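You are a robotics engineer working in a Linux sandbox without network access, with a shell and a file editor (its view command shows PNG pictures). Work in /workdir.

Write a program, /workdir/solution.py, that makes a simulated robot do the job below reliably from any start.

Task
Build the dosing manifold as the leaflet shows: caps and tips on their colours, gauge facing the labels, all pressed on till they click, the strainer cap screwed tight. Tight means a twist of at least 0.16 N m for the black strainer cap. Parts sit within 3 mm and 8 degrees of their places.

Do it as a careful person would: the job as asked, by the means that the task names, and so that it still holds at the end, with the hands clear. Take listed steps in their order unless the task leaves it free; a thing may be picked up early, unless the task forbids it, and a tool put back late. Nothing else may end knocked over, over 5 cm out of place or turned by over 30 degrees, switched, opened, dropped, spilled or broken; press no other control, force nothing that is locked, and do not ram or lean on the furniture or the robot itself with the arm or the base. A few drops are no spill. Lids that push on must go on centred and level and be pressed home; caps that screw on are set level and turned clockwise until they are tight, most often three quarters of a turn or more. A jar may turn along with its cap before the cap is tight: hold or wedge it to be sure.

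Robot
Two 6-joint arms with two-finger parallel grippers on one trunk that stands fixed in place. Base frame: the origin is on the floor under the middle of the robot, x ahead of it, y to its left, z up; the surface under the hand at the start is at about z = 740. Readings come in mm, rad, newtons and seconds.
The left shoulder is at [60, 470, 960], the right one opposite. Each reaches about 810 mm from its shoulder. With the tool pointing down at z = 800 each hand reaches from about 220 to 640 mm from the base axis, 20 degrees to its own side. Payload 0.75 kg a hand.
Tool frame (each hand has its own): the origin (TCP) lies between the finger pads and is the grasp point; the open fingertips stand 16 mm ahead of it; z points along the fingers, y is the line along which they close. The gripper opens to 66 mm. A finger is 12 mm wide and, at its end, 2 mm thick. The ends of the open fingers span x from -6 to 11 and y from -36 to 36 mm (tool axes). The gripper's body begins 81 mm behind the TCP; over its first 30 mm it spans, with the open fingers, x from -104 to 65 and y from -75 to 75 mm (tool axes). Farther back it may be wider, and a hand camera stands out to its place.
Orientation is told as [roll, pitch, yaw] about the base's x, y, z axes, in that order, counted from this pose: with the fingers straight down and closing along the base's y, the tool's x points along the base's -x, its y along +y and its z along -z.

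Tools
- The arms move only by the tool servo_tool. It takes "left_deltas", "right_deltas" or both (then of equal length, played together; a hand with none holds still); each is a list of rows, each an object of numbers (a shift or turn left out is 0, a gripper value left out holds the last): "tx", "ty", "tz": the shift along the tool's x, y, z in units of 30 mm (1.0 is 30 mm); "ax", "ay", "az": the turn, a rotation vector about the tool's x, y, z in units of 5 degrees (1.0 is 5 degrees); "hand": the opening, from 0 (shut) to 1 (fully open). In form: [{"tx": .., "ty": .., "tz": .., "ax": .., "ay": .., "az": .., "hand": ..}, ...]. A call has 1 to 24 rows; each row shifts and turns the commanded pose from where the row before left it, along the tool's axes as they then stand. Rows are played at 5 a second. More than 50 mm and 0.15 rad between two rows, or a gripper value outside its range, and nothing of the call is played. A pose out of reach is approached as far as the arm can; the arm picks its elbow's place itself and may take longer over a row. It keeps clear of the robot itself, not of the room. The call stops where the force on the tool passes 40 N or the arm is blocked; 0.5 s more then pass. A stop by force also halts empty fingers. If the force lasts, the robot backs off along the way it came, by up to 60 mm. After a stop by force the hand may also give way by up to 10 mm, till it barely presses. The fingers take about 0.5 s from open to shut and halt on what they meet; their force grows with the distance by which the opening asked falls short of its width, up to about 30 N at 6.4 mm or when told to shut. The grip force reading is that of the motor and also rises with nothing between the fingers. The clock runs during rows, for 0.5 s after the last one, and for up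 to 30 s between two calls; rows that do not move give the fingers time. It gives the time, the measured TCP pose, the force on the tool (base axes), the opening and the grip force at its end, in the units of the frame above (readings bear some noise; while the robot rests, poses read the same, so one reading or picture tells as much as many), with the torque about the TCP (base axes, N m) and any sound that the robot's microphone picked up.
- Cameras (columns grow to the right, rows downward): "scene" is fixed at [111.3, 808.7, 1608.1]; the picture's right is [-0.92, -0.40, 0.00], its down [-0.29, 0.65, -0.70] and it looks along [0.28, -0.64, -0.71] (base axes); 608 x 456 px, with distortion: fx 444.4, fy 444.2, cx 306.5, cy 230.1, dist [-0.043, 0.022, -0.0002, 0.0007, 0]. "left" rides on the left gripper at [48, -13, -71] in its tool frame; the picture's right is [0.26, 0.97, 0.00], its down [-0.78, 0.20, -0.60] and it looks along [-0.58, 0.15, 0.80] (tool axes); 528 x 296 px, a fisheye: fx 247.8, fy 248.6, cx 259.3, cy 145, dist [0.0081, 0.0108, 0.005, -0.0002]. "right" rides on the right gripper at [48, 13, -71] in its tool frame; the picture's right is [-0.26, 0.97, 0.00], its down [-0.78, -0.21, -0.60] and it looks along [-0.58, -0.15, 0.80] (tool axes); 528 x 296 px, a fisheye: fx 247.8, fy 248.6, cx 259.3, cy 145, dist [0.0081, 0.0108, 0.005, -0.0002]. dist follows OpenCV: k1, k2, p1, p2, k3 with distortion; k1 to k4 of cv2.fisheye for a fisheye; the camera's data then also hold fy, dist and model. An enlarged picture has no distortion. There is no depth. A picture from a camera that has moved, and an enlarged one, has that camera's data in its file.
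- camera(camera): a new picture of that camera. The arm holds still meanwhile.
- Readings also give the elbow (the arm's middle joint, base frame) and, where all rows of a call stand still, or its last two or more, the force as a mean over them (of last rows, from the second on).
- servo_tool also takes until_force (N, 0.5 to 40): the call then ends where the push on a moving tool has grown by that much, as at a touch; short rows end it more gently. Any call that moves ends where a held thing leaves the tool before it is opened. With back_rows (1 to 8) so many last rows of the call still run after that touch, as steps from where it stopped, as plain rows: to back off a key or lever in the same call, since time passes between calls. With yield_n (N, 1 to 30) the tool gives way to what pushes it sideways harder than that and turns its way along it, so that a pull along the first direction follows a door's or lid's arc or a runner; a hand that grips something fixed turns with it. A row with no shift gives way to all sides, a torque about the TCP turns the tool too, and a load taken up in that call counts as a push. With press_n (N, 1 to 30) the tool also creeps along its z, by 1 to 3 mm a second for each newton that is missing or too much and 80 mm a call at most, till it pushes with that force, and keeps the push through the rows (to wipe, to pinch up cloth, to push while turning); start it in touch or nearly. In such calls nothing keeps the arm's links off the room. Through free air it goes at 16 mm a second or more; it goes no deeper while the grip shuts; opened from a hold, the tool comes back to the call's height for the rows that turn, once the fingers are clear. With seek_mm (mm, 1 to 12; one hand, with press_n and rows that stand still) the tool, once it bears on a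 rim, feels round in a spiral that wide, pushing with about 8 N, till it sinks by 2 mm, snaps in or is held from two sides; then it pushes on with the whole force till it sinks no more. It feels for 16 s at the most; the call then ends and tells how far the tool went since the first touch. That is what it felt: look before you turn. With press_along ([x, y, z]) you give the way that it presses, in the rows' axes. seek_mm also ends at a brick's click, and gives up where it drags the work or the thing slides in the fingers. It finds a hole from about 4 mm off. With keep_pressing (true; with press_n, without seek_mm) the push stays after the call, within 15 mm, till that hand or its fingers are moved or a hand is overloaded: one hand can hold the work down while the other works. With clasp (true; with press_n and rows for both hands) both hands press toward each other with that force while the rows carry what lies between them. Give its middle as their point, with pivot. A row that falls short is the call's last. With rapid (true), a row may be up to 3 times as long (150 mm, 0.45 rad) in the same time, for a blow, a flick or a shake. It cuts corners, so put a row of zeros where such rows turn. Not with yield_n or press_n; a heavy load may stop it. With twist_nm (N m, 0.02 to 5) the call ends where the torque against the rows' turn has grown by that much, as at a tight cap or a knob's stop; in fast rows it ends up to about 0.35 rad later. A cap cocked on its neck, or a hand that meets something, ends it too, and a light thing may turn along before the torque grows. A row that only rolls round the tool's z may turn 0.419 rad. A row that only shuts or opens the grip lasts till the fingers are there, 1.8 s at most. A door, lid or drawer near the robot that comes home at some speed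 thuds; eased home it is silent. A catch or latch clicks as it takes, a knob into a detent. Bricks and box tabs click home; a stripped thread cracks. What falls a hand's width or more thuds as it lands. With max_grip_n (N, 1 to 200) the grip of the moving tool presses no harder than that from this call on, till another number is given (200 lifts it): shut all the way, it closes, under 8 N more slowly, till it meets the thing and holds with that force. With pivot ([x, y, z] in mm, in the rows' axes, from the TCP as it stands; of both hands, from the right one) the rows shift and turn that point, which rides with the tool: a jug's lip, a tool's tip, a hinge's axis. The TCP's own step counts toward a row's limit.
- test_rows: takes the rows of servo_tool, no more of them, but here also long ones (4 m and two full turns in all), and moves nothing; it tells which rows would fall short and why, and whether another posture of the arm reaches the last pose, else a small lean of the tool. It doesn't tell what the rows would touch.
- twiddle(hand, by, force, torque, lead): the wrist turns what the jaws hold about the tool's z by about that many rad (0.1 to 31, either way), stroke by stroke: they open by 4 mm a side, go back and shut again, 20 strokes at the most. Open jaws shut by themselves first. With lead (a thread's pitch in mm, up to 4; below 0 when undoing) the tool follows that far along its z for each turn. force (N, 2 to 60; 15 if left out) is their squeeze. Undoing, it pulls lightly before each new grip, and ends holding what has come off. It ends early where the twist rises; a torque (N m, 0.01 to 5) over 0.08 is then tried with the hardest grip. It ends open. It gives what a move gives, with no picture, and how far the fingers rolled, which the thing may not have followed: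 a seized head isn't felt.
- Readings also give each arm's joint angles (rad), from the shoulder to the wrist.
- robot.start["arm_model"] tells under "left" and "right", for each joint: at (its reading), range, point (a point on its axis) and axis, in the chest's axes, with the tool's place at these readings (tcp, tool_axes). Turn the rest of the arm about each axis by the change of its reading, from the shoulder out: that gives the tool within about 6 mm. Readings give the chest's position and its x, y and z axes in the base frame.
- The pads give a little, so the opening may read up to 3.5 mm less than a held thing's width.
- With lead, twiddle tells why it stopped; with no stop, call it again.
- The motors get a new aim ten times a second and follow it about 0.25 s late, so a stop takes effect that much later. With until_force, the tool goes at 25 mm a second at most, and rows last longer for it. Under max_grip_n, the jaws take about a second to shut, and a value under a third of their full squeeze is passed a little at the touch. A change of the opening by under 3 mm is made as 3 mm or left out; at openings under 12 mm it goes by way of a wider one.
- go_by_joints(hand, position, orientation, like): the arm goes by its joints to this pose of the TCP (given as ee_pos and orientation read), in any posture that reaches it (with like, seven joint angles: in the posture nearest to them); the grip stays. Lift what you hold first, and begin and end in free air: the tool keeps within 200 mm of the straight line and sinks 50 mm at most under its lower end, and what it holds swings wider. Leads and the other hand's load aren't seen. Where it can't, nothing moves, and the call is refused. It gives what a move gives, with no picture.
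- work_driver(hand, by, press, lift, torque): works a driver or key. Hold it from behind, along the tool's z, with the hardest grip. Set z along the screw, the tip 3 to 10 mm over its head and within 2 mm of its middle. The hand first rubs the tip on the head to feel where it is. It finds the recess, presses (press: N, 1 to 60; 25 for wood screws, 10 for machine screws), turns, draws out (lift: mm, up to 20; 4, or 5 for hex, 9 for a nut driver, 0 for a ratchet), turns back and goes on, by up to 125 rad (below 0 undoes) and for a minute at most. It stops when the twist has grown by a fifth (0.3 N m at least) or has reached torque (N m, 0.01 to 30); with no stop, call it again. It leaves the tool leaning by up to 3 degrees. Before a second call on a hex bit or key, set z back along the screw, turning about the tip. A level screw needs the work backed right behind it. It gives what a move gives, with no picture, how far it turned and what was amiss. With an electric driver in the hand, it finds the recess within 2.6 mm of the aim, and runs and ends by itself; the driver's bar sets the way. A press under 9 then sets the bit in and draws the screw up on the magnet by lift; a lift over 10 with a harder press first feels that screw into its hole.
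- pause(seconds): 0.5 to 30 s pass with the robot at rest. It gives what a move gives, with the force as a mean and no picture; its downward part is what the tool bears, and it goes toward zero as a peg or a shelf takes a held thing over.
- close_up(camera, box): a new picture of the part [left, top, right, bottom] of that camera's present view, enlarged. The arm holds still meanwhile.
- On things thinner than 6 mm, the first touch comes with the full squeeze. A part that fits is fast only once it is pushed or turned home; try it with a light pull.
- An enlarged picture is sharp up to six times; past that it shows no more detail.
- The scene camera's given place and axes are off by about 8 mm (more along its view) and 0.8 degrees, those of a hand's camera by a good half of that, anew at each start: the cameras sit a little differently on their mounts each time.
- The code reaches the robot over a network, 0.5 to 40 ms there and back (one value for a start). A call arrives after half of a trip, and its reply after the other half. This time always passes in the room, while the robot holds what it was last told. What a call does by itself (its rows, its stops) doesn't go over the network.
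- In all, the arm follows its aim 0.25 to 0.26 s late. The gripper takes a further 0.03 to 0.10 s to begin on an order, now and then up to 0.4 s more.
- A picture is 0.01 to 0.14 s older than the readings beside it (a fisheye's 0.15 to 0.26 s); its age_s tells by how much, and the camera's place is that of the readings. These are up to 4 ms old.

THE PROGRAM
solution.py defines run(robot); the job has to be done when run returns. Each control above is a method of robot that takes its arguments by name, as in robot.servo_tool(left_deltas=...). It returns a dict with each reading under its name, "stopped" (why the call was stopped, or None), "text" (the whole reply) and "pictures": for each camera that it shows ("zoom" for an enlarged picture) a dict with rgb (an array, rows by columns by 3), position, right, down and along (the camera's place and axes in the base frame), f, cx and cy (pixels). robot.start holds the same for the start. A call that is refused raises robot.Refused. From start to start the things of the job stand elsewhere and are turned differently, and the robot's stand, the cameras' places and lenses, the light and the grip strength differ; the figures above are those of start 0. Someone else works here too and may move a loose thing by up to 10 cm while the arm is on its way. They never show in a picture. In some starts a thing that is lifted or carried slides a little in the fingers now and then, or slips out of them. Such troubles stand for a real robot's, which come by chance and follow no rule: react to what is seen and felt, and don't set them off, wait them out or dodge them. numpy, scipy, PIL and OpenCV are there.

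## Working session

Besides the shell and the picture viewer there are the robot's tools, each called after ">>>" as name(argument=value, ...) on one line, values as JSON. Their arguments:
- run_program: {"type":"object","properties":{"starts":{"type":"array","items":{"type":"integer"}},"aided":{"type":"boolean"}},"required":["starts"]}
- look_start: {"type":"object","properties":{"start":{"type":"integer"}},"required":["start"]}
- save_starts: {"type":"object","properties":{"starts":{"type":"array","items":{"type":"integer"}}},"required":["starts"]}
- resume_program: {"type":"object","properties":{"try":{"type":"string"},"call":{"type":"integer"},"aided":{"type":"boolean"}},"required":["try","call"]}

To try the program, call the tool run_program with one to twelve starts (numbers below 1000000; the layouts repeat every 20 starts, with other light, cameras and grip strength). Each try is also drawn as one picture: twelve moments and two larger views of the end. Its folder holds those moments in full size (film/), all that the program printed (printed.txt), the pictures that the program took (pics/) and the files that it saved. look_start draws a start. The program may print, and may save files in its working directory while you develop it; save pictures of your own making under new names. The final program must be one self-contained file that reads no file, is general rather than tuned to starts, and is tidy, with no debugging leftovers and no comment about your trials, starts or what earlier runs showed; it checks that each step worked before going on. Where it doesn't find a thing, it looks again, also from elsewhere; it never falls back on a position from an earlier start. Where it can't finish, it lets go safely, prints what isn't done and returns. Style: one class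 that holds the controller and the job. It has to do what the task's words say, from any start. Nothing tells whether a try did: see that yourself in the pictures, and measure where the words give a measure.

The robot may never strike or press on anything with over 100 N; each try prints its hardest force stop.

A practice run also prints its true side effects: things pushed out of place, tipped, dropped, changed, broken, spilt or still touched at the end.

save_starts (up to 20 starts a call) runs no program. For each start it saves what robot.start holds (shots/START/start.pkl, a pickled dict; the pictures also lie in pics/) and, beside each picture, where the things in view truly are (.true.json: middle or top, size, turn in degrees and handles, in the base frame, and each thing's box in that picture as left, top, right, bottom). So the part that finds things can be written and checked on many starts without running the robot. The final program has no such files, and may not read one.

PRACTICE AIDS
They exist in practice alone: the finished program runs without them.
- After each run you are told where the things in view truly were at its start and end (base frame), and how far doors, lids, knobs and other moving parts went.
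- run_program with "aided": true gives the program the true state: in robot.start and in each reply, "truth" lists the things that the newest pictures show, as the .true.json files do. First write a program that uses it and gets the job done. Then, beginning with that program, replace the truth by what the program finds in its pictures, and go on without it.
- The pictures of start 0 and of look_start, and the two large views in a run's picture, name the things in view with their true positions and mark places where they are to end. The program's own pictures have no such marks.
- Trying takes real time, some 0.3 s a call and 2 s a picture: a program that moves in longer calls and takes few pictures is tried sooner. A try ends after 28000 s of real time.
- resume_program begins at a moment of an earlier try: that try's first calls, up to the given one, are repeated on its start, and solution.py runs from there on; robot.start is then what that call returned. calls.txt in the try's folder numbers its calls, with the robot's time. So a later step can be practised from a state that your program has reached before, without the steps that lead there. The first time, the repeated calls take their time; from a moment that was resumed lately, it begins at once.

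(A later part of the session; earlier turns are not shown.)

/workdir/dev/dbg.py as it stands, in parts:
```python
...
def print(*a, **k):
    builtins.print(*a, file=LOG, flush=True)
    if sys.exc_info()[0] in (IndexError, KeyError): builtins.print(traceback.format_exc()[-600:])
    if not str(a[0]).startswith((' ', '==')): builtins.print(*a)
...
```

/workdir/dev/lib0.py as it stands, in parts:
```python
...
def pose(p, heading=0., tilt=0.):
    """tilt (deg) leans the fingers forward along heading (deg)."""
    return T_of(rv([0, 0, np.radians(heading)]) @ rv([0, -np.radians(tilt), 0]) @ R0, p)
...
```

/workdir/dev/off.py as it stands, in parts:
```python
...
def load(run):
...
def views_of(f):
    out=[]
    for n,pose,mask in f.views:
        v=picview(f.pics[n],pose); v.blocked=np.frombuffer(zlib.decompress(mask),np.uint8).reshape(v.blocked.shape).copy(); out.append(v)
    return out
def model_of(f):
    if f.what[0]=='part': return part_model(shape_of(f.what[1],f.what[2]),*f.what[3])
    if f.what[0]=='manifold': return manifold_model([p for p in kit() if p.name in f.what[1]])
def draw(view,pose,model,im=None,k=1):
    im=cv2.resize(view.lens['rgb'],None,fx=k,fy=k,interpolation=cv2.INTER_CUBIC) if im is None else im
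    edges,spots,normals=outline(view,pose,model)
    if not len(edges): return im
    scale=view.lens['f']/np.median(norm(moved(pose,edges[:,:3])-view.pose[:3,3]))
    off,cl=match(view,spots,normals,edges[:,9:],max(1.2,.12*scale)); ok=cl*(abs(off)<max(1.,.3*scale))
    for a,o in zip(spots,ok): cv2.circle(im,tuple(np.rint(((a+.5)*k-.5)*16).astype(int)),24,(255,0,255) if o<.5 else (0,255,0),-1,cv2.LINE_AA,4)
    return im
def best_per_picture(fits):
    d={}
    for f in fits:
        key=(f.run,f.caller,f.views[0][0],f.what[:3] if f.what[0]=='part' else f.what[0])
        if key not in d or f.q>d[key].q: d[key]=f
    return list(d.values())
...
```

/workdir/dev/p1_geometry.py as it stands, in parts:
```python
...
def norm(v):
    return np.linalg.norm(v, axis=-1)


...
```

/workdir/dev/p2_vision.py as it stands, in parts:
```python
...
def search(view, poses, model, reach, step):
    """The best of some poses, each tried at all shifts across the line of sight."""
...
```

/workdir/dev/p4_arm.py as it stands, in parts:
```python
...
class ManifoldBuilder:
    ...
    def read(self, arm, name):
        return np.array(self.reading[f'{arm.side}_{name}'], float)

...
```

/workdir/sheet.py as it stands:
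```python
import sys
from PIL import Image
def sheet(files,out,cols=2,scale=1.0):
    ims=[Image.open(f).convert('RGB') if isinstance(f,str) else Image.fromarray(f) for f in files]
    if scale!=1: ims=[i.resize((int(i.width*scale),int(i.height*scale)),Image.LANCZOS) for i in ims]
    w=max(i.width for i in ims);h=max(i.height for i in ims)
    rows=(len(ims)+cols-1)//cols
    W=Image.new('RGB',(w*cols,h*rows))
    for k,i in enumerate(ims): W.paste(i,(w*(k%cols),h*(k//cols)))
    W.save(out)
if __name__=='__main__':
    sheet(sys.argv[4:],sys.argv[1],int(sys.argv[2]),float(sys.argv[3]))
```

>>> run_program(starts=[35,36,37,38,39,40,41,42,43,44,45,46])

```text
start 35: the program ran to its end; ended at 1470 s after 971 calls; force stops 0; side effects: none; picture: runs/027_start35/film.png
truly, at the start (base frame, mm): white venturi insert middle [615.0, 205.0, 766.0], turned -90.0 degrees; white venturi insert middle [615.0, 140.0, 766.0], turned -90.0 degrees; white venturi insert middle [615.0, -270.0, 766.0], turned -90.0 degrees; white venturi insert middle [615.0, -335.0, 766.0], turned -90.0 degrees; steel mesh strainer middle [625.0, 60.0, 766.0], turned -90.0 degrees; red valve cap middle [450.0, -275.0, 770.0], turned -90.0 degrees; red metering tip middle [525.0, 220.0, 763.0], turned -90.0 degrees; yellow valve cap middle [450.0, 145.0, 770.0], turned -90.0 degrees; yellow metering tip middle [525.0, -350.0, 763.0], turned -90.0 degrees; blue valve cap middle [450.0, -350.0, 770.0], turned -90.0 degrees; blue metering tip middle [525.0, 150.0, 763.0], turned -90.0 degrees; green valve cap middle [450.0, 220.0, 770.0], turned -90.0 degrees; green metering tip middle [525.0, -280.0, 763.0], turned -90.0 degrees; black strainer cap middle [625.0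, -65.0, 769.0], turned -90.0 degrees; pressure gauge middle [625.0, -185.0, 784.0], turned -90.0 degrees; manifold block middle [490.0, -62.0, 780.0], turned -90.0 degrees
truly, at the end (base frame, mm): white venturi insert middle [512.0, -7.0, 809.0], turned -116.0 degrees; white venturi insert middle [512.0, -63.0, 809.0], turned -113.0 degrees; steel mesh strainer middle [466.0, 48.0, 806.0], turned -103.0 degrees; red valve cap middle [512.0, -8.0, 811.0], turned -66.0 degrees; red metering tip middle [466.0, -8.0, 807.0], turned -112.0 degrees; yellow valve cap middle [512.0, -64.0, 811.0], turned -126.0 degrees; yellow metering tip middle [466.0, -64.0, 808.0], turned -60.0 degrees; blue valve cap middle [513.0, -120.0, 811.0], turned -72.0 degrees; blue metering tip middle [467.0, -120.0, 807.0], turned -133.0 degrees; green valve cap middle [513.0, -176.0, 811.0], turned -139.0 degrees; green metering tip middle [467.0, -176.0, 807.0], turned -79.0 degrees; black strainer cap middle [466.0, 48.0, 809.0], turned -40.0 degrees; pressure gauge middle [512.0, 48.0, 828.0], turned -89.0 degrees; teal work t-shirt middle [561.0, 394.0, 786.0], its own corners (two of the hem, then the upper outer ends) [[604.0, 492.0, 742.0], [585.0, 460.0, 741.0], [521.0, 490.0, 770.0], [536.0, 490.0, 744.0]], the middle of its top edge [539.0, 335.0, 819.0], 12% lying open; manifold block middle [489.0, -61.0, 780.0], turned -90.0 degrees; orange towel middle [542.0, -520.0, 763.0], its own corners [[518.0, -564.0, 743.0], [651.0, -635.0, 751.0], [655.0, -569.0, 765.0], [405.0, -508.0, 743.0]], 26% lying open
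The manifold is built.

start 36: the program ran to its end; ended at 1429 s after 959 calls; force stops 0; side effects: none; picture: runs/027_start36/film.png
truly, at the start (base frame, mm): white venturi insert middle [615.0, 205.0, 766.0], turned -90.0 degrees; white venturi insert middle [615.0, 140.0, 766.0], turned -90.0 degrees; white venturi insert middle [615.0, -270.0, 766.0], turned -90.0 degrees; white venturi insert middle [615.0, -335.0, 766.0], turned -90.0 degrees; steel mesh strainer middle [625.0, 60.0, 766.0], turned -90.0 degrees; red valve cap middle [450.0, -275.0, 770.0], turned -90.0 degrees; red metering tip middle [525.0, 220.0, 763.0], turned -90.0 degrees; yellow valve cap middle [450.0, 145.0, 770.0], turned -90.0 degrees; yellow metering tip middle [525.0, -350.0, 763.0], turned -90.0 degrees; blue valve cap middle [450.0, -350.0, 770.0], turned -90.0 degrees; blue metering tip middle [525.0, 150.0, 763.0], turned -90.0 degrees; green valve cap middle [450.0, 220.0, 770.0], turned -90.0 degrees; green metering tip middle [525.0, -280.0, 763.0], turned -90.0 degrees; black strainer cap middle [625.0, -65.0, 769.0], turned -90.0 degrees; pressure gauge middle [625.0, -185.0, 784.0], turned -90.0 degrees; manifold block middle [490.0, -62.0, 780.0], turned -90.0 degrees
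truly, at the end (base frame, mm): white venturi insert middle [512.0, -8.0, 808.0], turned -114.0 degrees; white venturi insert middle [512.0, -64.0, 809.0], turned -112.0 degrees; white venturi insert middle [512.0, -177.0, 809.0], turned -76.0 degrees; steel mesh strainer middle [466.0, 47.0, 806.0], turned -102.0 degrees; red valve cap middle [512.0, -8.0, 811.0], turned -71.0 degrees; red metering tip middle [466.0, -9.0, 808.0], turned -103.0 degrees; yellow valve cap middle [512.0, -64.0, 811.0], turned -123.0 degrees; yellow metering tip middle [466.0, -65.0, 807.0], turned -66.0 degrees; blue valve cap middle [512.0, -120.0, 811.0], turned -71.0 degrees; blue metering tip middle [466.0, -121.0, 807.0], turned -81.0 degrees; green valve cap middle [513.0, -176.0, 811.0], turned -133.0 degrees; green metering tip middle [467.0, -177.0, 807.0], turned -77.0 degrees; black strainer cap middle [466.0, 47.0, 809.0], turned -56.0 degrees; pressure gauge middle [512.0, 48.0, 828.0], turned -90.0 degrees; manifold block middle [489.0, -61.0, 780.0], turned -90.0 degrees; orange towel middle [542.0, -519.0, 763.0], its own corners [[518.0, -563.0, 743.0], [651.0, -635.0, 751.0], [655.0, -569.0, 765.0], [405.0, -508.0, 743.0]], 26% lying open
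The manifold is built.

start 37: the program ran to its end; ended at 1421 s after 937 calls; force stops 0; side effects: none; picture: runs/027_start37/film.png
truly, at the start (base frame, mm): white venturi insert middle [615.0, 205.0, 766.0], turned -90.0 degrees; white venturi insert middle [615.0, 140.0, 766.0], turned -90.0 degrees; white venturi insert middle [615.0, -270.0, 766.0], turned -90.0 degrees; white venturi insert middle [615.0, -335.0, 766.0], turned -90.0 degrees; steel mesh strainer middle [625.0, 60.0, 766.0], turned -90.0 degrees; red valve cap middle [450.0, -275.0, 770.0], turned -90.0 degrees; red metering tip middle [525.0, 220.0, 763.0], turned -90.0 degrees; yellow valve cap middle [450.0, 145.0, 770.0], turned -90.0 degrees; yellow metering tip middle [525.0, -350.0, 763.0], turned -90.0 degrees; blue valve cap middle [450.0, -350.0, 770.0], turned -90.0 degrees; blue metering tip middle [525.0, 150.0, 763.0], turned -90.0 degrees; green valve cap middle [450.0, 220.0, 770.0], turned -90.0 degrees; green metering tip middle [525.0, -280.0, 763.0], turned -90.0 degrees; black strainer cap middle [625.0, -65.0, 769.0], turned -90.0 degrees; pressure gauge middle [625.0, -185.0, 784.0], turned -90.0 degrees; manifold block middle [490.0, -62.0, 780.0], turned -90.0 degrees
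truly, at the end (base frame, mm): white venturi insert middle [512.0, -8.0, 809.0], turned -114.0 degrees; white venturi insert middle [512.0, -64.0, 809.0], turned -113.0 degrees; steel mesh strainer middle [467.0, 47.0, 806.0], turned -104.0 degrees; red valve cap middle [512.0, -8.0, 811.0], turned -66.0 degrees; red metering tip middle [466.0, -8.0, 807.0], turned -110.0 degrees; yellow valve cap middle [512.0, -64.0, 811.0], turned 171.0 degrees; yellow metering tip middle [466.0, -64.0, 807.0], turned -61.0 degrees; blue valve cap middle [512.0, -120.0, 811.0], turned -72.0 degrees; blue metering tip middle [466.0, -120.0, 807.0], turned -73.0 degrees; green valve cap middle [513.0, -176.0, 811.0], turned -138.0 degrees; green metering tip middle [467.0, -176.0, 807.0], turned -79.0 degrees; black strainer cap middle [466.0, 48.0, 809.0], turned -88.0 degrees; pressure gauge middle [512.0, 48.0, 828.0], turned -91.0 degrees; teal work t-shirt middle [561.0, 394.0, 786.0], its own corners (two of the hem, then the upper outer ends) [[604.0, 492.0, 742.0], [585.0, 460.0, 741.0], [521.0, 490.0, 770.0], [536.0, 490.0, 744.0]], the middle of its top edge [539.0, 335.0, 819.0], 12% lying open; manifold block middle [489.0, -61.0, 780.0], turned -90.0 degrees; orange towel middle [542.0, -520.0, 763.0], its own corners [[518.0, -564.0, 743.0], [651.0, -635.0, 751.0], [655.0, -569.0, 765.0], [405.0, -508.0, 743.0]], 26% lying open
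Setback with the strainer cap: the manifold was not made out.
The manifold is built.

start 38: the program ran to its end; ended at 1512 s after 1004 calls; force stops 0; side effects: none; picture: runs/027_start38/film.png
truly, at the start (base frame, mm): white venturi insert middle [615.0, 205.0, 766.0], turned -90.0 degrees; white venturi insert middle [615.0, 140.0, 766.0], turned -90.0 degrees; white venturi insert middle [615.0, -270.0, 766.0], turned -90.0 degrees; white venturi insert middle [615.0, -335.0, 766.0], turned -90.0 degrees; steel mesh strainer middle [625.0, 60.0, 766.0], turned -90.0 degrees; red valve cap middle [450.0, -275.0, 770.0], turned -90.0 degrees; red metering tip middle [525.0, 220.0, 763.0], turned -90.0 degrees; yellow valve cap middle [450.0, 145.0, 770.0], turned -90.0 degrees; yellow metering tip middle [525.0, -350.0, 763.0], turned -90.0 degrees; blue valve cap middle [450.0, -350.0, 770.0], turned -90.0 degrees; blue metering tip middle [525.0, 150.0, 763.0], turned -90.0 degrees; green valve cap middle [450.0, 220.0, 770.0], turned -90.0 degrees; green metering tip middle [525.0, -280.0, 763.0], turned -90.0 degrees; black strainer cap middle [625.0, -65.0, 769.0], turned -90.0 degrees; pressure gauge middle [625.0, -185.0, 784.0], turned -90.0 degrees; manifold block middle [490.0, -62.0, 780.0], turned -90.0 degrees
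truly, at the end (base frame, mm): white venturi insert middle [512.0, -8.0, 809.0], turned -113.0 degrees; white venturi insert middle [513.0, -63.0, 808.0], turned -111.0 degrees; steel mesh strainer middle [467.0, 47.0, 806.0], turned -104.0 degrees; red valve cap middle [512.0, -8.0, 811.0], turned -68.0 degrees; red metering tip middle [466.0, -8.0, 807.0], turned -110.0 degrees; yellow valve cap middle [513.0, -64.0, 811.0], turned -128.0 degrees; yellow metering tip middle [467.0, -64.0, 807.0], turned -64.0 degrees; blue valve cap middle [513.0, -120.0, 811.0], turned -74.0 degrees; blue metering tip middle [467.0, -120.0, 808.0], turned -135.0 degrees; green valve cap middle [513.0, -176.0, 811.0], turned -140.0 degrees; green metering tip middle [467.0, -176.0, 808.0], turned -81.0 degrees; black strainer cap middle [466.0, 48.0, 809.0], turned -46.0 degrees; pressure gauge middle [512.0, 48.0, 828.0], turned -89.0 degrees; teal work t-shirt middle [561.0, 394.0, 786.0], its own corners (two of the hem, then the upper outer ends) [[604.0, 492.0, 742.0], [585.0, 460.0, 741.0], [521.0, 490.0, 770.0], [536.0, 490.0, 744.0]], the middle of its top edge [539.0, 335.0, 819.0], 12% lying open; orange towel middle [542.0, -520.0, 763.0], its own corners [[518.0, -564.0, 743.0], [651.0, -635.0, 751.0], [655.0, -569.0, 765.0], [405.0, -508.0, 743.0]], 26% lying open; manifold block middle [490.0, -61.0, 780.0], turned -90.0 degrees
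The manifold is built.

start 39: the program ran to its end; ended at 1372 s after 914 calls; force stops 0; side effects: none; picture: runs/027_start39/film.png
truly, at the start (base frame, mm): white venturi insert middle [615.0, 205.0, 766.0], turned -90.0 degrees; white venturi insert middle [615.0, 140.0, 766.0], turned -90.0 degrees; white venturi insert middle [615.0, -270.0, 766.0], turned -90.0 degrees; white venturi insert middle [615.0, -335.0, 766.0], turned -90.0 degrees; steel mesh strainer middle [625.0, 60.0, 766.0], turned -90.0 degrees; red valve cap middle [450.0, -275.0, 770.0], turned -90.0 degrees; red metering tip middle [525.0, 220.0, 763.0], turned -90.0 degrees; yellow valve cap middle [450.0, 145.0, 770.0], turned -90.0 degrees; yellow metering tip middle [525.0, -350.0, 763.0], turned -90.0 degrees; blue valve cap middle [450.0, -350.0, 770.0], turned -90.0 degrees; blue metering tip middle [525.0, 150.0, 763.0], turned -90.0 degrees; green valve cap middle [450.0, 220.0, 770.0], turned -90.0 degrees; green metering tip middle [525.0, -280.0, 763.0], turned -90.0 degrees; black strainer cap middle [625.0, -65.0, 769.0], turned -90.0 degrees; pressure gauge middle [625.0, -185.0, 784.0], turned -90.0 degrees; manifold block middle [490.0, -62.0, 780.0], turned -90.0 degrees
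truly, at the end (base frame, mm): white venturi insert middle [512.0, -7.0, 808.0], turned -114.0 degrees; white venturi insert middle [512.0, -63.0, 809.0], turned -111.0 degrees; white venturi insert middle [512.0, -121.0, 809.0], turned -74.0 degrees; steel mesh strainer middle [466.0, 48.0, 806.0], turned -101.0 degrees; red valve cap middle [512.0, -8.0, 811.0], turned -62.0 degrees; red metering tip middle [466.0, -8.0, 807.0], turned -111.0 degrees; yellow valve cap middle [512.0, -64.0, 811.0], turned -87.0 degrees; yellow metering tip middle [466.0, -64.0, 807.0], turned -66.0 degrees; blue valve cap middle [512.0, -120.0, 811.0], turned -68.0 degrees; blue metering tip middle [466.0, -120.0, 807.0], turned -75.0 degrees; green valve cap middle [513.0, -176.0, 811.0], turned -147.0 degrees; green metering tip middle [467.0, -176.0, 808.0], turned -75.0 degrees; black strainer cap middle [466.0, 48.0, 809.0], turned -91.0 degrees; pressure gauge middle [512.0, 48.0, 828.0], turned -91.0 degrees; manifold block middle [489.0, -61.0, 780.0], turned -90.0 degrees; teal work t-shirt middle [561.0, 394.0, 786.0], its own corners (two of the hem, then the upper outer ends) [[604.0, 492.0, 742.0], [585.0, 460.0, 741.0], [521.0, 490.0, 770.0], [536.0, 490.0, 744.0]], the middle of its top edge [539.0, 335.0, 819.0], 12% lying open
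The manifold is built.

start 40: the program ran to its end; ended at 1505 s after 996 calls; force stops 1, the hardest at 40 N; side effects: none; picture: runs/027_start40/film.png
truly, at the start (base frame, mm): white venturi insert middle [615.0, 205.0, 766.0], turned -90.0 degrees; white venturi insert middle [615.0, 140.0, 766.0], turned -90.0 degrees; white venturi insert middle [615.0, -270.0, 766.0], turned -90.0 degrees; white venturi insert middle [615.0, -335.0, 766.0], turned -90.0 degrees; steel mesh strainer middle [625.0, 60.0, 766.0], turned -90.0 degrees; red valve cap middle [450.0, -275.0, 770.0], turned -90.0 degrees; red metering tip middle [525.0, 220.0, 763.0], turned -90.0 degrees; yellow valve cap middle [450.0, 145.0, 770.0], turned -90.0 degrees; yellow metering tip middle [525.0, -350.0, 763.0], turned -90.0 degrees; blue valve cap middle [450.0, -350.0, 770.0], turned -90.0 degrees; blue metering tip middle [525.0, 150.0, 763.0], turned -90.0 degrees; green valve cap middle [450.0, 220.0, 770.0], turned -90.0 degrees; green metering tip middle [525.0, -280.0, 763.0], turned -90.0 degrees; black strainer cap middle [625.0, -65.0, 769.0], turned -90.0 degrees; pressure gauge middle [625.0, -185.0, 784.0], turned -90.0 degrees; manifold block middle [490.0, -62.0, 780.0], turned -90.0 degrees
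truly, at the end (base frame, mm): white venturi insert middle [511.0, -7.0, 809.0], turned -115.0 degrees; white venturi insert middle [512.0, -63.0, 809.0], turned -112.0 degrees; steel mesh strainer middle [466.0, 48.0, 806.0], turned -102.0 degrees; red valve cap middle [512.0, -8.0, 811.0], turned -59.0 degrees; red metering tip middle [466.0, -8.0, 807.0], turned -110.0 degrees; yellow valve cap middle [512.0, -64.0, 811.0], turned -133.0 degrees; yellow metering tip middle [466.0, -64.0, 807.0], turned -62.0 degrees; blue valve cap middle [513.0, -120.0, 811.0], turned -72.0 degrees; blue metering tip middle [467.0, -120.0, 807.0], turned -131.0 degrees; green valve cap middle [513.0, -176.0, 811.0], turned -145.0 degrees; green metering tip middle [467.0, -176.0, 807.0], turned -77.0 degrees; black strainer cap middle [465.0, 48.0, 809.0], turned -74.0 degrees; pressure gauge middle [511.0, 48.0, 828.0], turned -90.0 degrees; teal work t-shirt middle [561.0, 394.0, 786.0], its own corners (two of the hem, then the upper outer ends) [[604.0, 492.0, 742.0], [585.0, 460.0, 741.0], [521.0, 490.0, 770.0], [536.0, 490.0, 744.0]], the middle of its top edge [539.0, 335.0, 819.0], 12% lying open; manifold block middle [489.0, -61.0, 780.0], turned -90.0 degrees; orange towel middle [542.0, -520.0, 763.0], its own corners [[518.0, -564.0, 743.0], [651.0, -635.0, 751.0], [655.0, -569.0, 765.0], [405.0, -508.0, 743.0]], 26% lying open
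The manifold is built.

start 41: the program ran to its end; ended at 1552 s after 1019 calls; force stops 0; side effects: none; picture: runs/027_start41/film.png
truly, at the start (base frame, mm): white venturi insert middle [615.0, 205.0, 766.0], turned -90.0 degrees; white venturi insert middle [615.0, 140.0, 766.0], turned -90.0 degrees; white venturi insert middle [615.0, -270.0, 766.0], turned -90.0 degrees; white venturi insert middle [615.0, -335.0, 766.0], turned -90.0 degrees; steel mesh strainer middle [625.0, 60.0, 766.0], turned -90.0 degrees; red valve cap middle [450.0, -275.0, 770.0], turned -90.0 degrees; red metering tip middle [525.0, 220.0, 763.0], turned -90.0 degrees; yellow valve cap middle [450.0, 145.0, 770.0], turned -90.0 degrees; yellow metering tip middle [525.0, -350.0, 763.0], turned -90.0 degrees; blue valve cap middle [450.0, -350.0, 770.0], turned -90.0 degrees; blue metering tip middle [525.0, 150.0, 763.0], turned -90.0 degrees; green valve cap middle [450.0, 220.0, 770.0], turned -90.0 degrees; green metering tip middle [525.0, -280.0, 763.0], turned -90.0 degrees; black strainer cap middle [625.0, -65.0, 769.0], turned -90.0 degrees; pressure gauge middle [625.0, -185.0, 784.0], turned -90.0 degrees; manifold block middle [490.0, -62.0, 780.0], turned -90.0 degrees
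truly, at the end (base frame, mm): white venturi insert middle [512.0, -8.0, 809.0], turned -116.0 degrees; white venturi insert middle [512.0, -64.0, 809.0], turned -119.0 degrees; steel mesh strainer middle [466.0, 47.0, 806.0], turned -98.0 degrees; red valve cap middle [512.0, -8.0, 811.0], turned -60.0 degrees; red metering tip middle [466.0, -8.0, 807.0], turned -111.0 degrees; yellow valve cap middle [512.0, -64.0, 811.0], turned -126.0 degrees; yellow metering tip middle [466.0, -64.0, 807.0], turned -68.0 degrees; blue valve cap middle [513.0, -120.0, 811.0], turned -72.0 degrees; blue metering tip middle [467.0, -120.0, 807.0], turned -132.0 degrees; green valve cap middle [513.0, -176.0, 811.0], turned -138.0 degrees; green metering tip middle [467.0, -176.0, 808.0], turned -75.0 degrees; black strainer cap middle [466.0, 48.0, 809.0], turned -67.0 degrees; pressure gauge middle [512.0, 48.0, 828.0], turned -90.0 degrees; teal work t-shirt middle [561.0, 394.0, 786.0], its own corners (two of the hem, then the upper outer ends) [[604.0, 492.0, 742.0], [585.0, 460.0, 741.0], [521.0, 490.0, 770.0], [536.0, 490.0, 744.0]], the middle of its top edge [539.0, 335.0, 819.0], 12% lying open; manifold block middle [489.0, -61.0, 780.0], turned -90.0 degrees; orange towel middle [542.0, -520.0, 763.0], its own corners [[518.0, -564.0, 743.0], [651.0, -635.0, 751.0], [655.0, -569.0, 765.0], [405.0, -508.0, 743.0]], 26% lying open
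The manifold is built.

start 42: the program ran to its end; ended at 1474 s after 995 calls; force stops 0; side effects: none; picture: runs/027_start42/film.png
truly, at the start (base frame, mm): white venturi insert middle [615.0, 205.0, 766.0], turned -90.0 degrees; white venturi insert middle [615.0, 140.0, 766.0], turned -90.0 degrees; white venturi insert middle [615.0, -270.0, 766.0], turned -90.0 degrees; white venturi insert middle [615.0, -335.0, 766.0], turned -90.0 degrees; steel mesh strainer middle [625.0, 60.0, 766.0], turned -90.0 degrees; red valve cap middle [450.0, -275.0, 770.0], turned -90.0 degrees; red metering tip middle [525.0, 220.0, 763.0], turned -90.0 degrees; yellow valve cap middle [450.0, 145.0, 770.0], turned -90.0 degrees; yellow metering tip middle [525.0, -350.0, 763.0], turned -90.0 degrees; blue valve cap middle [450.0, -350.0, 770.0], turned -90.0 degrees; blue metering tip middle [525.0, 150.0, 763.0], turned -90.0 degrees; green valve cap middle [450.0, 220.0, 770.0], turned -90.0 degrees; green metering tip middle [525.0, -280.0, 763.0], turned -90.0 degrees; black strainer cap middle [625.0, -65.0, 769.0], turned -90.0 degrees; orange towel middle [542.0, -520.0, 763.0], its own corners [[518.0, -564.0, 743.0], [651.0, -635.0, 751.0], [655.0, -569.0, 765.0], [405.0, -508.0, 743.0]], 26% lying open; manifold block middle [490.0, -62.0, 780.0], turned -90.0 degrees
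truly, at the end (base frame, mm): white venturi insert middle [511.0, -7.0, 809.0], turned -114.0 degrees; white venturi insert middle [512.0, -63.0, 809.0], turned -94.0 degrees; steel mesh strainer middle [466.0, 48.0, 806.0], turned -101.0 degrees; red valve cap middle [512.0, -8.0, 811.0], turned -70.0 degrees; red metering tip middle [466.0, -8.0, 807.0], turned -107.0 degrees; yellow valve cap middle [512.0, -64.0, 811.0], turned -123.0 degrees; yellow metering tip middle [466.0, -64.0, 807.0], turned -64.0 degrees; blue valve cap middle [512.0, -120.0, 811.0], turned -71.0 degrees; blue metering tip middle [466.0, -120.0, 807.0], turned -78.0 degrees; green valve cap middle [513.0, -176.0, 811.0], turned -141.0 degrees; green metering tip middle [467.0, -176.0, 807.0], turned -76.0 degrees; black strainer cap middle [465.0, 48.0, 809.0], turned -85.0 degrees; pressure gauge middle [511.0, 48.0, 828.0], turned -91.0 degrees; teal work t-shirt middle [561.0, 394.0, 786.0], its own corners (two of the hem, then the upper outer ends) [[604.0, 492.0, 742.0], [585.0, 460.0, 741.0], [521.0, 490.0, 770.0], [536.0, 490.0, 744.0]], the middle of its top edge [539.0, 335.0, 819.0], 12% lying open; manifold block middle [489.0, -61.0, 780.0], turned -90.0 degrees; orange towel middle [542.0, -520.0, 763.0], its own corners [[518.0, -564.0, 743.0], [651.0, -635.0, 751.0], [655.0, -569.0, 765.0], [405.0, -508.0, 743.0]], 26% lying open
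The manifold is built.

start 43: the program ran to its end; ended at 1454 s after 940 calls; force stops 0; side effects: none; picture: runs/027_start43/film.png
truly, at the start (base frame, mm): white venturi insert middle [615.0, 205.0, 766.0], turned -90.0 degrees; white venturi insert middle [615.0, 140.0, 766.0], turned -90.0 degrees; white venturi insert middle [615.0, -270.0, 766.0], turned -90.0 degrees; white venturi insert middle [615.0, -335.0, 766.0], turned -90.0 degrees; steel mesh strainer middle [625.0, 60.0, 766.0], turned -90.0 degrees; red valve cap middle [450.0, -275.0, 770.0], turned -90.0 degrees; red metering tip middle [525.0, 220.0, 763.0], turned -90.0 degrees; yellow valve cap middle [450.0, 145.0, 770.0], turned -90.0 degrees; yellow metering tip middle [525.0, -350.0, 763.0], turned -90.0 degrees; blue valve cap middle [450.0, -350.0, 770.0], turned -90.0 degrees; blue metering tip middle [525.0, 150.0, 763.0], turned -90.0 degrees; green valve cap middle [450.0, 220.0, 770.0], turned -90.0 degrees; green metering tip middle [525.0, -280.0, 763.0], turned -90.0 degrees; black strainer cap middle [625.0, -65.0, 769.0], turned -90.0 degrees; pressure gauge middle [625.0, -185.0, 784.0], turned -90.0 degrees; manifold block middle [490.0, -62.0, 780.0], turned -90.0 degrees
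truly, at the end (base frame, mm): white venturi insert middle [511.0, -7.0, 809.0], turned -115.0 degrees; white venturi insert middle [512.0, -63.0, 809.0], turned -113.0 degrees; steel mesh strainer middle [465.0, 48.0, 806.0], turned -102.0 degrees; red valve cap middle [512.0, -8.0, 811.0], turned -53.0 degrees; red metering tip middle [466.0, -8.0, 807.0], turned -107.0 degrees; yellow valve cap middle [512.0, -64.0, 811.0], turned -125.0 degrees; yellow metering tip middle [466.0, -64.0, 807.0], turned -66.0 degrees; blue valve cap middle [512.0, -120.0, 811.0], turned -70.0 degrees; blue metering tip middle [466.0, -120.0, 807.0], turned -77.0 degrees; green valve cap middle [513.0, -176.0, 811.0], turned -142.0 degrees; green metering tip middle [467.0, -176.0, 807.0], turned -76.0 degrees; black strainer cap middle [465.0, 48.0, 809.0], turned -82.0 degrees; pressure gauge middle [511.0, 48.0, 828.0], turned -90.0 degrees; teal work t-shirt middle [561.0, 394.0, 786.0], its own corners (two of the hem, then the upper outer ends) [[604.0, 492.0, 742.0], [585.0, 460.0, 741.0], [521.0, 490.0, 770.0], [536.0, 490.0, 744.0]], the middle of its top edge [539.0, 335.0, 819.0], 12% lying open; manifold block middle [489.0, -61.0, 780.0], turned -90.0 degrees; orange towel middle [542.0, -520.0, 763.0], its own corners [[518.0, -564.0, 743.0], [651.0, -635.0, 751.0], [655.0, -569.0, 765.0], [405.0, -508.0, 743.0]], 26% lying open
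The manifold is built.

start 44: the program ran to its end; ended at 1400 s after 930 calls; force stops 0; side effects: none; picture: runs/027_start44/film.png
truly, at the start (base frame, mm): white venturi insert middle [615.0, 205.0, 766.0], turned -90.0 degrees; white venturi insert middle [615.0, 140.0, 766.0], turned -90.0 degrees; white venturi insert middle [615.0, -270.0, 766.0], turned -90.0 degrees; white venturi insert middle [615.0, -335.0, 766.0], turned -90.0 degrees; steel mesh strainer middle [625.0, 60.0, 766.0], turned -90.0 degrees; red valve cap middle [450.0, -275.0, 770.0], turned -90.0 degrees; red metering tip middle [525.0, 220.0, 763.0], turned -90.0 degrees; yellow valve cap middle [450.0, 145.0, 770.0], turned -90.0 degrees; yellow metering tip middle [525.0, -350.0, 763.0], turned -90.0 degrees; blue valve cap middle [450.0, -350.0, 770.0], turned -90.0 degrees; blue metering tip middle [525.0, 150.0, 763.0], turned -90.0 degrees; green valve cap middle [450.0, 220.0, 770.0], turned -90.0 degrees; green metering tip middle [525.0, -280.0, 763.0], turned -90.0 degrees; black strainer cap middle [625.0, -65.0, 769.0], turned -90.0 degrees; pressure gauge middle [625.0, -185.0, 784.0], turned -90.0 degrees; manifold block middle [490.0, -62.0, 780.0], turned -90.0 degrees
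truly, at the end (base frame, mm): white venturi insert middle [511.0, -8.0, 809.0], turned -113.0 degrees; white venturi insert middle [511.0, -63.0, 809.0], turned -99.0 degrees; steel mesh strainer middle [466.0, 48.0, 806.0], turned -101.0 degrees; red valve cap middle [512.0, -8.0, 811.0], turned -69.0 degrees; red metering tip middle [466.0, -8.0, 807.0], turned -110.0 degrees; yellow valve cap middle [512.0, -64.0, 811.0], turned -127.0 degrees; yellow metering tip middle [466.0, -64.0, 807.0], turned -64.0 degrees; blue valve cap middle [512.0, -120.0, 811.0], turned -69.0 degrees; blue metering tip middle [466.0, -120.0, 807.0], turned -75.0 degrees; green valve cap middle [512.0, -176.0, 811.0], turned -141.0 degrees; green metering tip middle [466.0, -176.0, 807.0], turned -75.0 degrees; black strainer cap middle [466.0, 48.0, 809.0], turned -45.0 degrees; pressure gauge middle [512.0, 48.0, 828.0], turned -91.0 degrees; teal work t-shirt middle [561.0, 394.0, 786.0], its own corners (two of the hem, then the upper outer ends) [[604.0, 492.0, 742.0], [585.0, 460.0, 741.0], [521.0, 490.0, 770.0], [536.0, 490.0, 744.0]], the middle of its top edge [539.0, 335.0, 819.0], 12% lying open; manifold block middle [489.0, -61.0, 780.0], turned -90.0 degrees; orange towel middle [542.0, -520.0, 763.0], its own corners [[518.0, -564.0, 743.0], [651.0, -635.0, 751.0], [655.0, -569.0, 765.0], [405.0, -508.0, 743.0]], 26% lying open
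The manifold is built.

start 45: the program ran to its end; ended at 1428 s after 942 calls; force stops 0; side effects: none; picture: runs/027_start45/film.png
truly, at the start (base frame, mm): white venturi insert middle [615.0, 205.0, 766.0], turned -90.0 degrees; white venturi insert middle [615.0, 140.0, 766.0], turned -90.0 degrees; white venturi insert middle [615.0, -270.0, 766.0], turned -90.0 degrees; white venturi insert middle [615.0, -335.0, 766.0], turned -90.0 degrees; steel mesh strainer middle [625.0, 60.0, 766.0], turned -90.0 degrees; red valve cap middle [450.0, -275.0, 770.0], turned -90.0 degrees; red metering tip middle [525.0, 220.0, 763.0], turned -90.0 degrees; yellow valve cap middle [450.0, 145.0, 770.0], turned -90.0 degrees; yellow metering tip middle [525.0, -350.0, 763.0], turned -90.0 degrees; blue valve cap middle [450.0, -350.0, 770.0], turned -90.0 degrees; blue metering tip middle [525.0, 150.0, 763.0], turned -90.0 degrees; green valve cap middle [450.0, 220.0, 770.0], turned -90.0 degrees; green metering tip middle [525.0, -280.0, 763.0], turned -90.0 degrees; black strainer cap middle [625.0, -65.0, 769.0], turned -90.0 degrees; pressure gauge middle [625.0, -185.0, 784.0], turned -90.0 degrees; manifold block middle [490.0, -62.0, 780.0], turned -90.0 degrees
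truly, at the end (base frame, mm): white venturi insert middle [511.0, -8.0, 809.0], turned -113.0 degrees; white venturi insert middle [511.0, -63.0, 809.0], turned -108.0 degrees; steel mesh strainer middle [466.0, 47.0, 806.0], turned -113.0 degrees; red valve cap middle [512.0, -8.0, 811.0], turned -69.0 degrees; red metering tip middle [466.0, -8.0, 807.0], turned -112.0 degrees; yellow valve cap middle [512.0, -64.0, 811.0], turned -125.0 degrees; yellow metering tip middle [466.0, -64.0, 807.0], turned -64.0 degrees; blue valve cap middle [512.0, -120.0, 811.0], turned -69.0 degrees; blue metering tip middle [466.0, -120.0, 807.0], turned -126.0 degrees; green valve cap middle [513.0, -176.0, 811.0], turned -141.0 degrees; green metering tip middle [467.0, -176.0, 808.0], turned -76.0 degrees; black strainer cap middle [465.0, 48.0, 809.0], turned -87.0 degrees; pressure gauge middle [511.0, 48.0, 828.0], turned -91.0 degrees; manifold block middle [489.0, -61.0, 780.0], turned -90.0 degrees; teal work t-shirt middle [561.0, 394.0, 786.0], its own corners (two of the hem, then the upper outer ends) [[604.0, 492.0, 742.0], [585.0, 460.0, 741.0], [521.0, 491.0, 770.0], [535.0, 490.0, 744.0]], the middle of its top edge [539.0, 335.0, 819.0], 12% lying open; orange towel middle [542.0, -519.0, 763.0], its own corners [[518.0, -563.0, 743.0], [651.0, -635.0, 751.0], [655.0, -569.0, 765.0], [405.0, -508.0, 743.0]], 26% lying open
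The manifold is built.

start 46: the program ran to its end; ended at 1537 s after 1027 calls; force stops 0; side effects: none; picture: runs/027_start46/film.png
truly, at the start (base frame, mm): white venturi insert middle [615.0, 205.0, 766.0], turned -90.0 degrees; white venturi insert middle [615.0, 140.0, 766.0], turned -90.0 degrees; white venturi insert middle [615.0, -270.0, 766.0], turned -90.0 degrees; white venturi insert middle [615.0, -335.0, 766.0], turned -90.0 degrees; steel mesh strainer middle [625.0, 60.0, 766.0], turned -90.0 degrees; red valve cap middle [450.0, -275.0, 770.0], turned -90.0 degrees; red metering tip middle [525.0, 220.0, 763.0], turned -90.0 degrees; yellow valve cap middle [450.0, 145.0, 770.0], turned -90.0 degrees; yellow metering tip middle [525.0, -350.0, 763.0], turned -90.0 degrees; blue valve cap middle [450.0, -350.0, 770.0], turned -90.0 degrees; blue metering tip middle [525.0, 150.0, 763.0], turned -90.0 degrees; green valve cap middle [450.0, 220.0, 770.0], turned -90.0 degrees; green metering tip middle [525.0, -280.0, 763.0], turned -90.0 degrees; black strainer cap middle [625.0, -65.0, 769.0], turned -90.0 degrees; pressure gauge middle [625.0, -185.0, 784.0], turned -90.0 degrees; manifold block middle [490.0, -62.0, 780.0], turned -90.0 degrees
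truly, at the end (base frame, mm): steel mesh strainer middle [465.0, 47.0, 806.0], turned -110.0 degrees; red valve cap middle [511.0, -8.0, 811.0], turned -52.0 degrees; red metering tip middle [465.0, -9.0, 807.0], turned -109.0 degrees; yellow valve cap middle [512.0, -64.0, 811.0], turned -127.0 degrees; yellow metering tip middle [466.0, -65.0, 807.0], turned -62.0 degrees; blue valve cap middle [512.0, -120.0, 811.0], turned -68.0 degrees; blue metering tip middle [466.0, -121.0, 808.0], turned -134.0 degrees; green valve cap middle [513.0, -176.0, 811.0], turned -138.0 degrees; green metering tip middle [467.0, -177.0, 807.0], turned -72.0 degrees; black strainer cap middle [465.0, 47.0, 809.0], turned -100.0 degrees; pressure gauge middle [511.0, 48.0, 828.0], turned -90.0 degrees; teal work t-shirt middle [561.0, 394.0, 786.0], its own corners (two of the hem, then the upper outer ends) [[604.0, 492.0, 742.0], [585.0, 460.0, 741.0], [521.0, 491.0, 770.0], [535.0, 490.0, 744.0]], the middle of its top edge [539.0, 335.0, 819.0], 12% lying open; manifold block middle [489.0, -62.0, 780.0], turned -90.0 degrees; orange towel middle [542.0, -519.0, 763.0], its own corners [[518.0, -563.0, 743.0], [651.0, -635.0, 751.0], [655.0, -569.0, 765.0], [405.0, -508.0, 743.0]], 26% lying open; dosing manifold kit board middle [540.0, -65.0, 751.0], turned -90.0 degrees
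The manifold is built.
```

```bash
cd /workdir; cat > dev/summ.py <<'EOF'
import re,sys,glob,numpy as np
spots = [(615, 205), (615, 140), (615, -270), (615, -335), (450, -275), (450, 145), (450, -350), (450, 220), (525, 220), (525, -350), (525, 150), (525, -280), (625, 60), (625, -65), (625, -185),(350,0)]
for r in sorted(glob.glob('/workdir/runs/'+sys.argv[1])):
    L=open(r+'/log.txt').read().split('\n'); ev=[]; cur=''; last=None; qs=[]
    tw=[]
    for l in L:
        if l.startswith('=='):
            cur=l.split(' lean')[0][3:]
            m=re.search(r'\[(.*?)\]',l)
            if 'finish' in l: ev.append(cur)
            elif np.linalg.norm(np.array(spots)-np.array(m[1].split(),float)[:2],axis=1).min()>35: ev.append('MOVED '+cur+m[0])
            elif cur==last: ev.append('again '+cur)
            last=cur
        if 'LOCATE ' in l or l.startswith(('Setback','Leaving','Not done','INJ')): ev.append(l.strip()[:70])
        if 'stopped' in l and 'move' in l: ev.append('STOP '+cur)
        if 'heard' in l and 'heard: snap' not in l: ev.append(re.search("heard[^']*",l)[0])
        if l.startswith('  TW'): tw.append(l.split()[1:])
        if l.startswith(' FINAL'):
            m=re.search(r'(\d\.\d\d) \[(.*?)\] \[(.*?)\]',l); p=np.array(m[2].split(),float); a=np.array(m[3].split(),float)
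            if float(m[1])<.6 or abs(p).max()>1.2 or abs(a).max()>4: ev.append(l.strip()[6:80])
    t=np.array(tw,float).reshape(-1,2); d=np.diff(t[:,0]) if len(t) else t
    print(r[-11:],'turn %.0f'%np.degrees(d[d>0].sum()+.31*(d<0).sum()),'free max %.2f'%(t[:-12,1].max() if len(t)>12 else 0),'end',' '.join('%.2f'%x for x in t[-6:,1]),'\n     '+'; '.join(ev) if ev else '')
EOF
python dev/summ.py '027*'
```

```text
027_start35 turn 1133 free max 0.09 end 0.02 0.02 -0.01 0.08 0.31 0.33 
     MOVED gauge right[ 703.0 -262.5  781.0]; LOCATE gauge False [ 696.8 -262.1  747.7]; again gauge right
027_start36 turn 1122 free max 0.10 end 0.06 0.23 0.33 0.06 0.18 0.32 
     red tip 0.69 [-0.0  0.0  1.5] [-2.4 -2.2  0.0] 152
027_start37 turn 1124 free max 0.10 end 0.26 0.32 0.10 0.24 0.30 0.39 
     Setback with the strainer cap: the manifold was not made out.; again strainer cap left
027_start38 turn 1120 free max 0.12 end 0.13 0.21 0.30 0.30 0.33 0.31 
     insert for the yellow socket 0.98 [ 0.1 -0.1  2.1] [-2.9 -2.8  0.0] 41; finish insert for the yellow socket; insert for the yellow socket 0.90 [ 0.0 -0.0  2.0] [-2.8 -2.4 -0.0] 43; insert for the yellow socket 0.89 [0.1 0.2 1.5] [ 0.6 -0.6  0.0] 46; finish insert for the yellow socket; insert for the yellow socket 0.90 [-0.0  0.2  2.0] [ 0.7 -0.6 -0.0] 48; blue tip 0.79 [-0.1 -0.1  1.3] [ 0.1  0.4 -0.0] 181; green tip 0.71 [-0.1 -0.1  1.3] [ 0.1 -0.0 -0.0] 194
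027_start39 turn 1107 free max 0.11 end 0.21 0.29 0.30 0.20 0.12 0.31 
027_start40 turn 1120 free max 0.12 end 0.04 -0.00 0.10 0.31 0.29 0.32 
     STOP insert for the yellow socket left; MOVED yellow cap right[295.0  56.9 759.5]; finish yellow cap
027_start41 turn 1149 free max 0.11 end 0.26 0.23 0.27 0.27 0.33 0.31 
     insert for the green socket 0.69 [-0.4 -0.3  5.4] [ 2.6 -2.7 -0.0] 69; finish insert for the green socket; insert for the green socket 0.89 [-0.6 -0.4  6.0] [ 2.8 -3.1 -0.0] 71; MOVED gauge right[ 714.6 -249.7  782.6]; LOCATE gauge False [ 710.6 -267.8  749.6]; again gauge right
027_start42 turn 1126 free max 0.13 end 0.01 0.06 0.10 0.30 0.22 0.32 
     insert for the yellow socket 0.99 [-0.0 -0.1  3.3] [-3.9 -2.5  0.0] 41; finish insert for the yellow socket; insert for the yellow socket 0.87 [-0.5  0.4  4.4] [-1.7 -2.5  0.0] 43; MOVED green cap right[357.6  69.5 761.4]
027_start43 turn 1108 free max 0.10 end 0.04 0.08 0.03 0.14 0.34 0.35 
     MOVED gauge right[ 706.1 -301.8  781.6]; LOCATE gauge False [ 715.2 -302.6  748.9]; again gauge right
027_start44 turn 1109 free max 0.10 end 0.22 0.30 0.16 0.32 0.30 0.39 
     MOVED gauge right[ 702.7 -274.6  781.0]; LOCATE gauge False [ 693.5 -283.0  746.7]; again gauge right
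027_start45 turn 1118 free max 0.14 end 0.14 0.27 0.27 0.34 0.29 0.43 
027_start46 turn 1176 free max 0.13 end 0.26 0.18 0.06 0.25 0.30 0.32 
     LOCATE yellow cap False [350.5  -3.0 743.1]; MOVED yellow cap right[361.1  82.0 762.5]; blue tip 0.82 [-0.1 -0.2  1.3] [ 0.2 -0.0 -0.0] 198; MOVED gauge right[ 717.5 -254.6  780.7]; LOCATE gauge False [ 715.8 -266.8  749.2]; again gauge right
```

```bash
cd /workdir; grep -A28 "CHECKPOINT.*gauge" runs/027_start35/log.txt | cut -c1-170 | head -32; python - <<'EOF'
exec(open('/workdir/dev/off.py').read())
import os
ims=[]
for run in ('027_start35','027_start43'):
    pics,fits=load(run)
    fs=[f for f in fits if f.caller=='detect' and f.what[1]=='gauge' and f.q>.6]
    for f in best_per_picture(fs): print(run,f.views[0][0],'%.2f'%f.q,f.n,f.pose[:3,3])
    bad=[f for f in best_per_picture(fs) if f.pose[0,3]>680][:2]
    for f in bad:
        v=views_of(f)[0]; ims.append(draw(v,f.pose,model_of(f)))
for i,im in enumerate(ims): cv2.imwrite('/tmp/g%d.png'%i,im[...,::-1])
os.system('python /workdir/sheet.py /tmp/s.png 2 0.7 '+' '.join('/tmp/g%d.png'%i for i in range(len(ims))))
EOF
```

```text
  CHECKPOINT 892 gauge
== gauge right lean 3 [ 703.0 -262.5  781.0] [351.7  -6.4 750.0] t 1342 cpu 1
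    move 1347 l d 326  err [ 0.3  0.2 -2.2] F [ 8.1 -7.0 -1.4] w 46.1  
    move 1351 r d 371  err [-2.4 -0.3 -2.9] F [-16.9  -6.5   0.5] w 54.2  
    move 1353 r d 29  err [ 2.4 -0.4  1.2] F [3.2 1.2 3.8] w 54.2  
      fit see_resting gauge [229] q 0.49 64 d [ 1.3  1.5 -1.5]
    move 1359 r d 1  err [-0.2 -0.7 -2.6] F [17.4  6.7 -4.8] w 54.2  
  LOCATE gauge False [ 696.8 -262.1  747.7]
    move 1366 r d 143  err [ 0.4 -0.5  2.0] F [-1.4 -0.4 -6.4] w 66.1  
      fit fit_manifold  [230, 231] q 0.00 0 d [0.0 0.0 0.0]
      fit fit_manifold  [230, 231] q 0.00 0 d [0.0 0.0 0.0]
  LOCATED [ 627.0 -183.9  781.8] [ 0.0 -0.0  1.0] 0.76 231
== gauge right lean 21 [ 627.0 -183.9  781.8] [351.7  -6.4 750.0] t 1366 cpu 1
    move 1372 r d 132  err [ 2.0 -1.3  0.1] F [3.5 3.0 3.9] w 53.9  
    move 1374 r d 16  err [-0.7 -0.9 -1.4] F [3.1 2.3 4.8] w 53.9  
      fit see_resting gauge [233] q 0.98 119 d [-0.6 -0.0  0.9]
    move 1380 r d 40  err [-1.6  0.6 -1.0] F [-17.9  -9.9   3.3] w 53.9  
      fit see_resting gauge [234] q 0.97 119 d [-0.1  0.3 -0.0]
    move 1382 r d 18  err [-1.4  0.3 -1.2] F [-16.8  -9.5   2.5] w 53.9  
    move 1383 r d 2  err [-0.0  0.0 -1.3] F [-11.7  -7.3   2.3] w 53.9  
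    move 1384 r d 1  err [0.4 0.9 1.7] F [18.0 11.2 -5.9] w 53.9  
    move 1386 r d 2  err [-2.5 -0.9 -3.5] F [-11.2  -6.4   2.2] w 53.9  
    move 1387 r d 4  err [-0.6  0.4 -0.4] F [-19.3 -11.9   1.9] w 53.9  
      fit see_resting gauge [235] q 0.99 119 d [-0.2 -0.1  0.3]
    move 1392 r d 25  err [ 0.7 -0.7 -2.2] F [ 5.8  4.5 -8.2] w 38.6  [ 1.5 -1.0 22.8]
      fit see_held gauge [236] q 0.74 123 d [ 0.2 -0.6 -0.2]
      fit see_held gauge [236] q 0.74 123 d [ 0.2 -0.6 -0.2]
      fit see_held gauge [236] q 0.55 121 d [ 1.2 -0.1 -0.1]
      fit see_held gauge [236] q 0.55 126 d [ 0.1 -0.3 -0.2]
027_start35 7 0.92 119 [ 622.12 -183.77  748.28]
027_start35 9 0.96 28 [ 620.73 -182.93  749.85]
027_start35 11 1.00 35 [ 620.22 -183.23  751.03]
027_start35 13 0.73 11 [383.52 242.48 750.75]
027_start35 46 0.96 68 [ 621.36 -181.02  748.6 ]
027_start35 61 0.65 11 [ 572.99 -430.89  751.06]
027_start35 231 0.78 99 [ 622.12 -182.36  748.51]
027_start35 232 0.92 119 [ 621.29 -182.68  748.85]
027_start35 239 0.95 117 [350.86   1.47 738.71]
027_start43 7 1.00 14 [ 573.81 -291.16  752.07]
027_start43 9 0.94 16 [ 564.63 -455.17  752.39]
027_start43 11 0.62 13 [587.25 138.8  752.53]
027_start43 42 0.93 55 [ 635.24 -185.32  750.96]
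027_start43 55 0.72 52 [ 715.15 -302.57  748.9 ]
027_start43 214 0.72 34 [ 643.61 -322.28  752.15]
027_start43 217 0.73 15 [ 884.65 -226.51  751.88]
027_start43 219 0.87 118 [ 633.56 -183.81  749.92]
027_start43 220 0.97 119 [ 633.86 -184.86  750.29]
```

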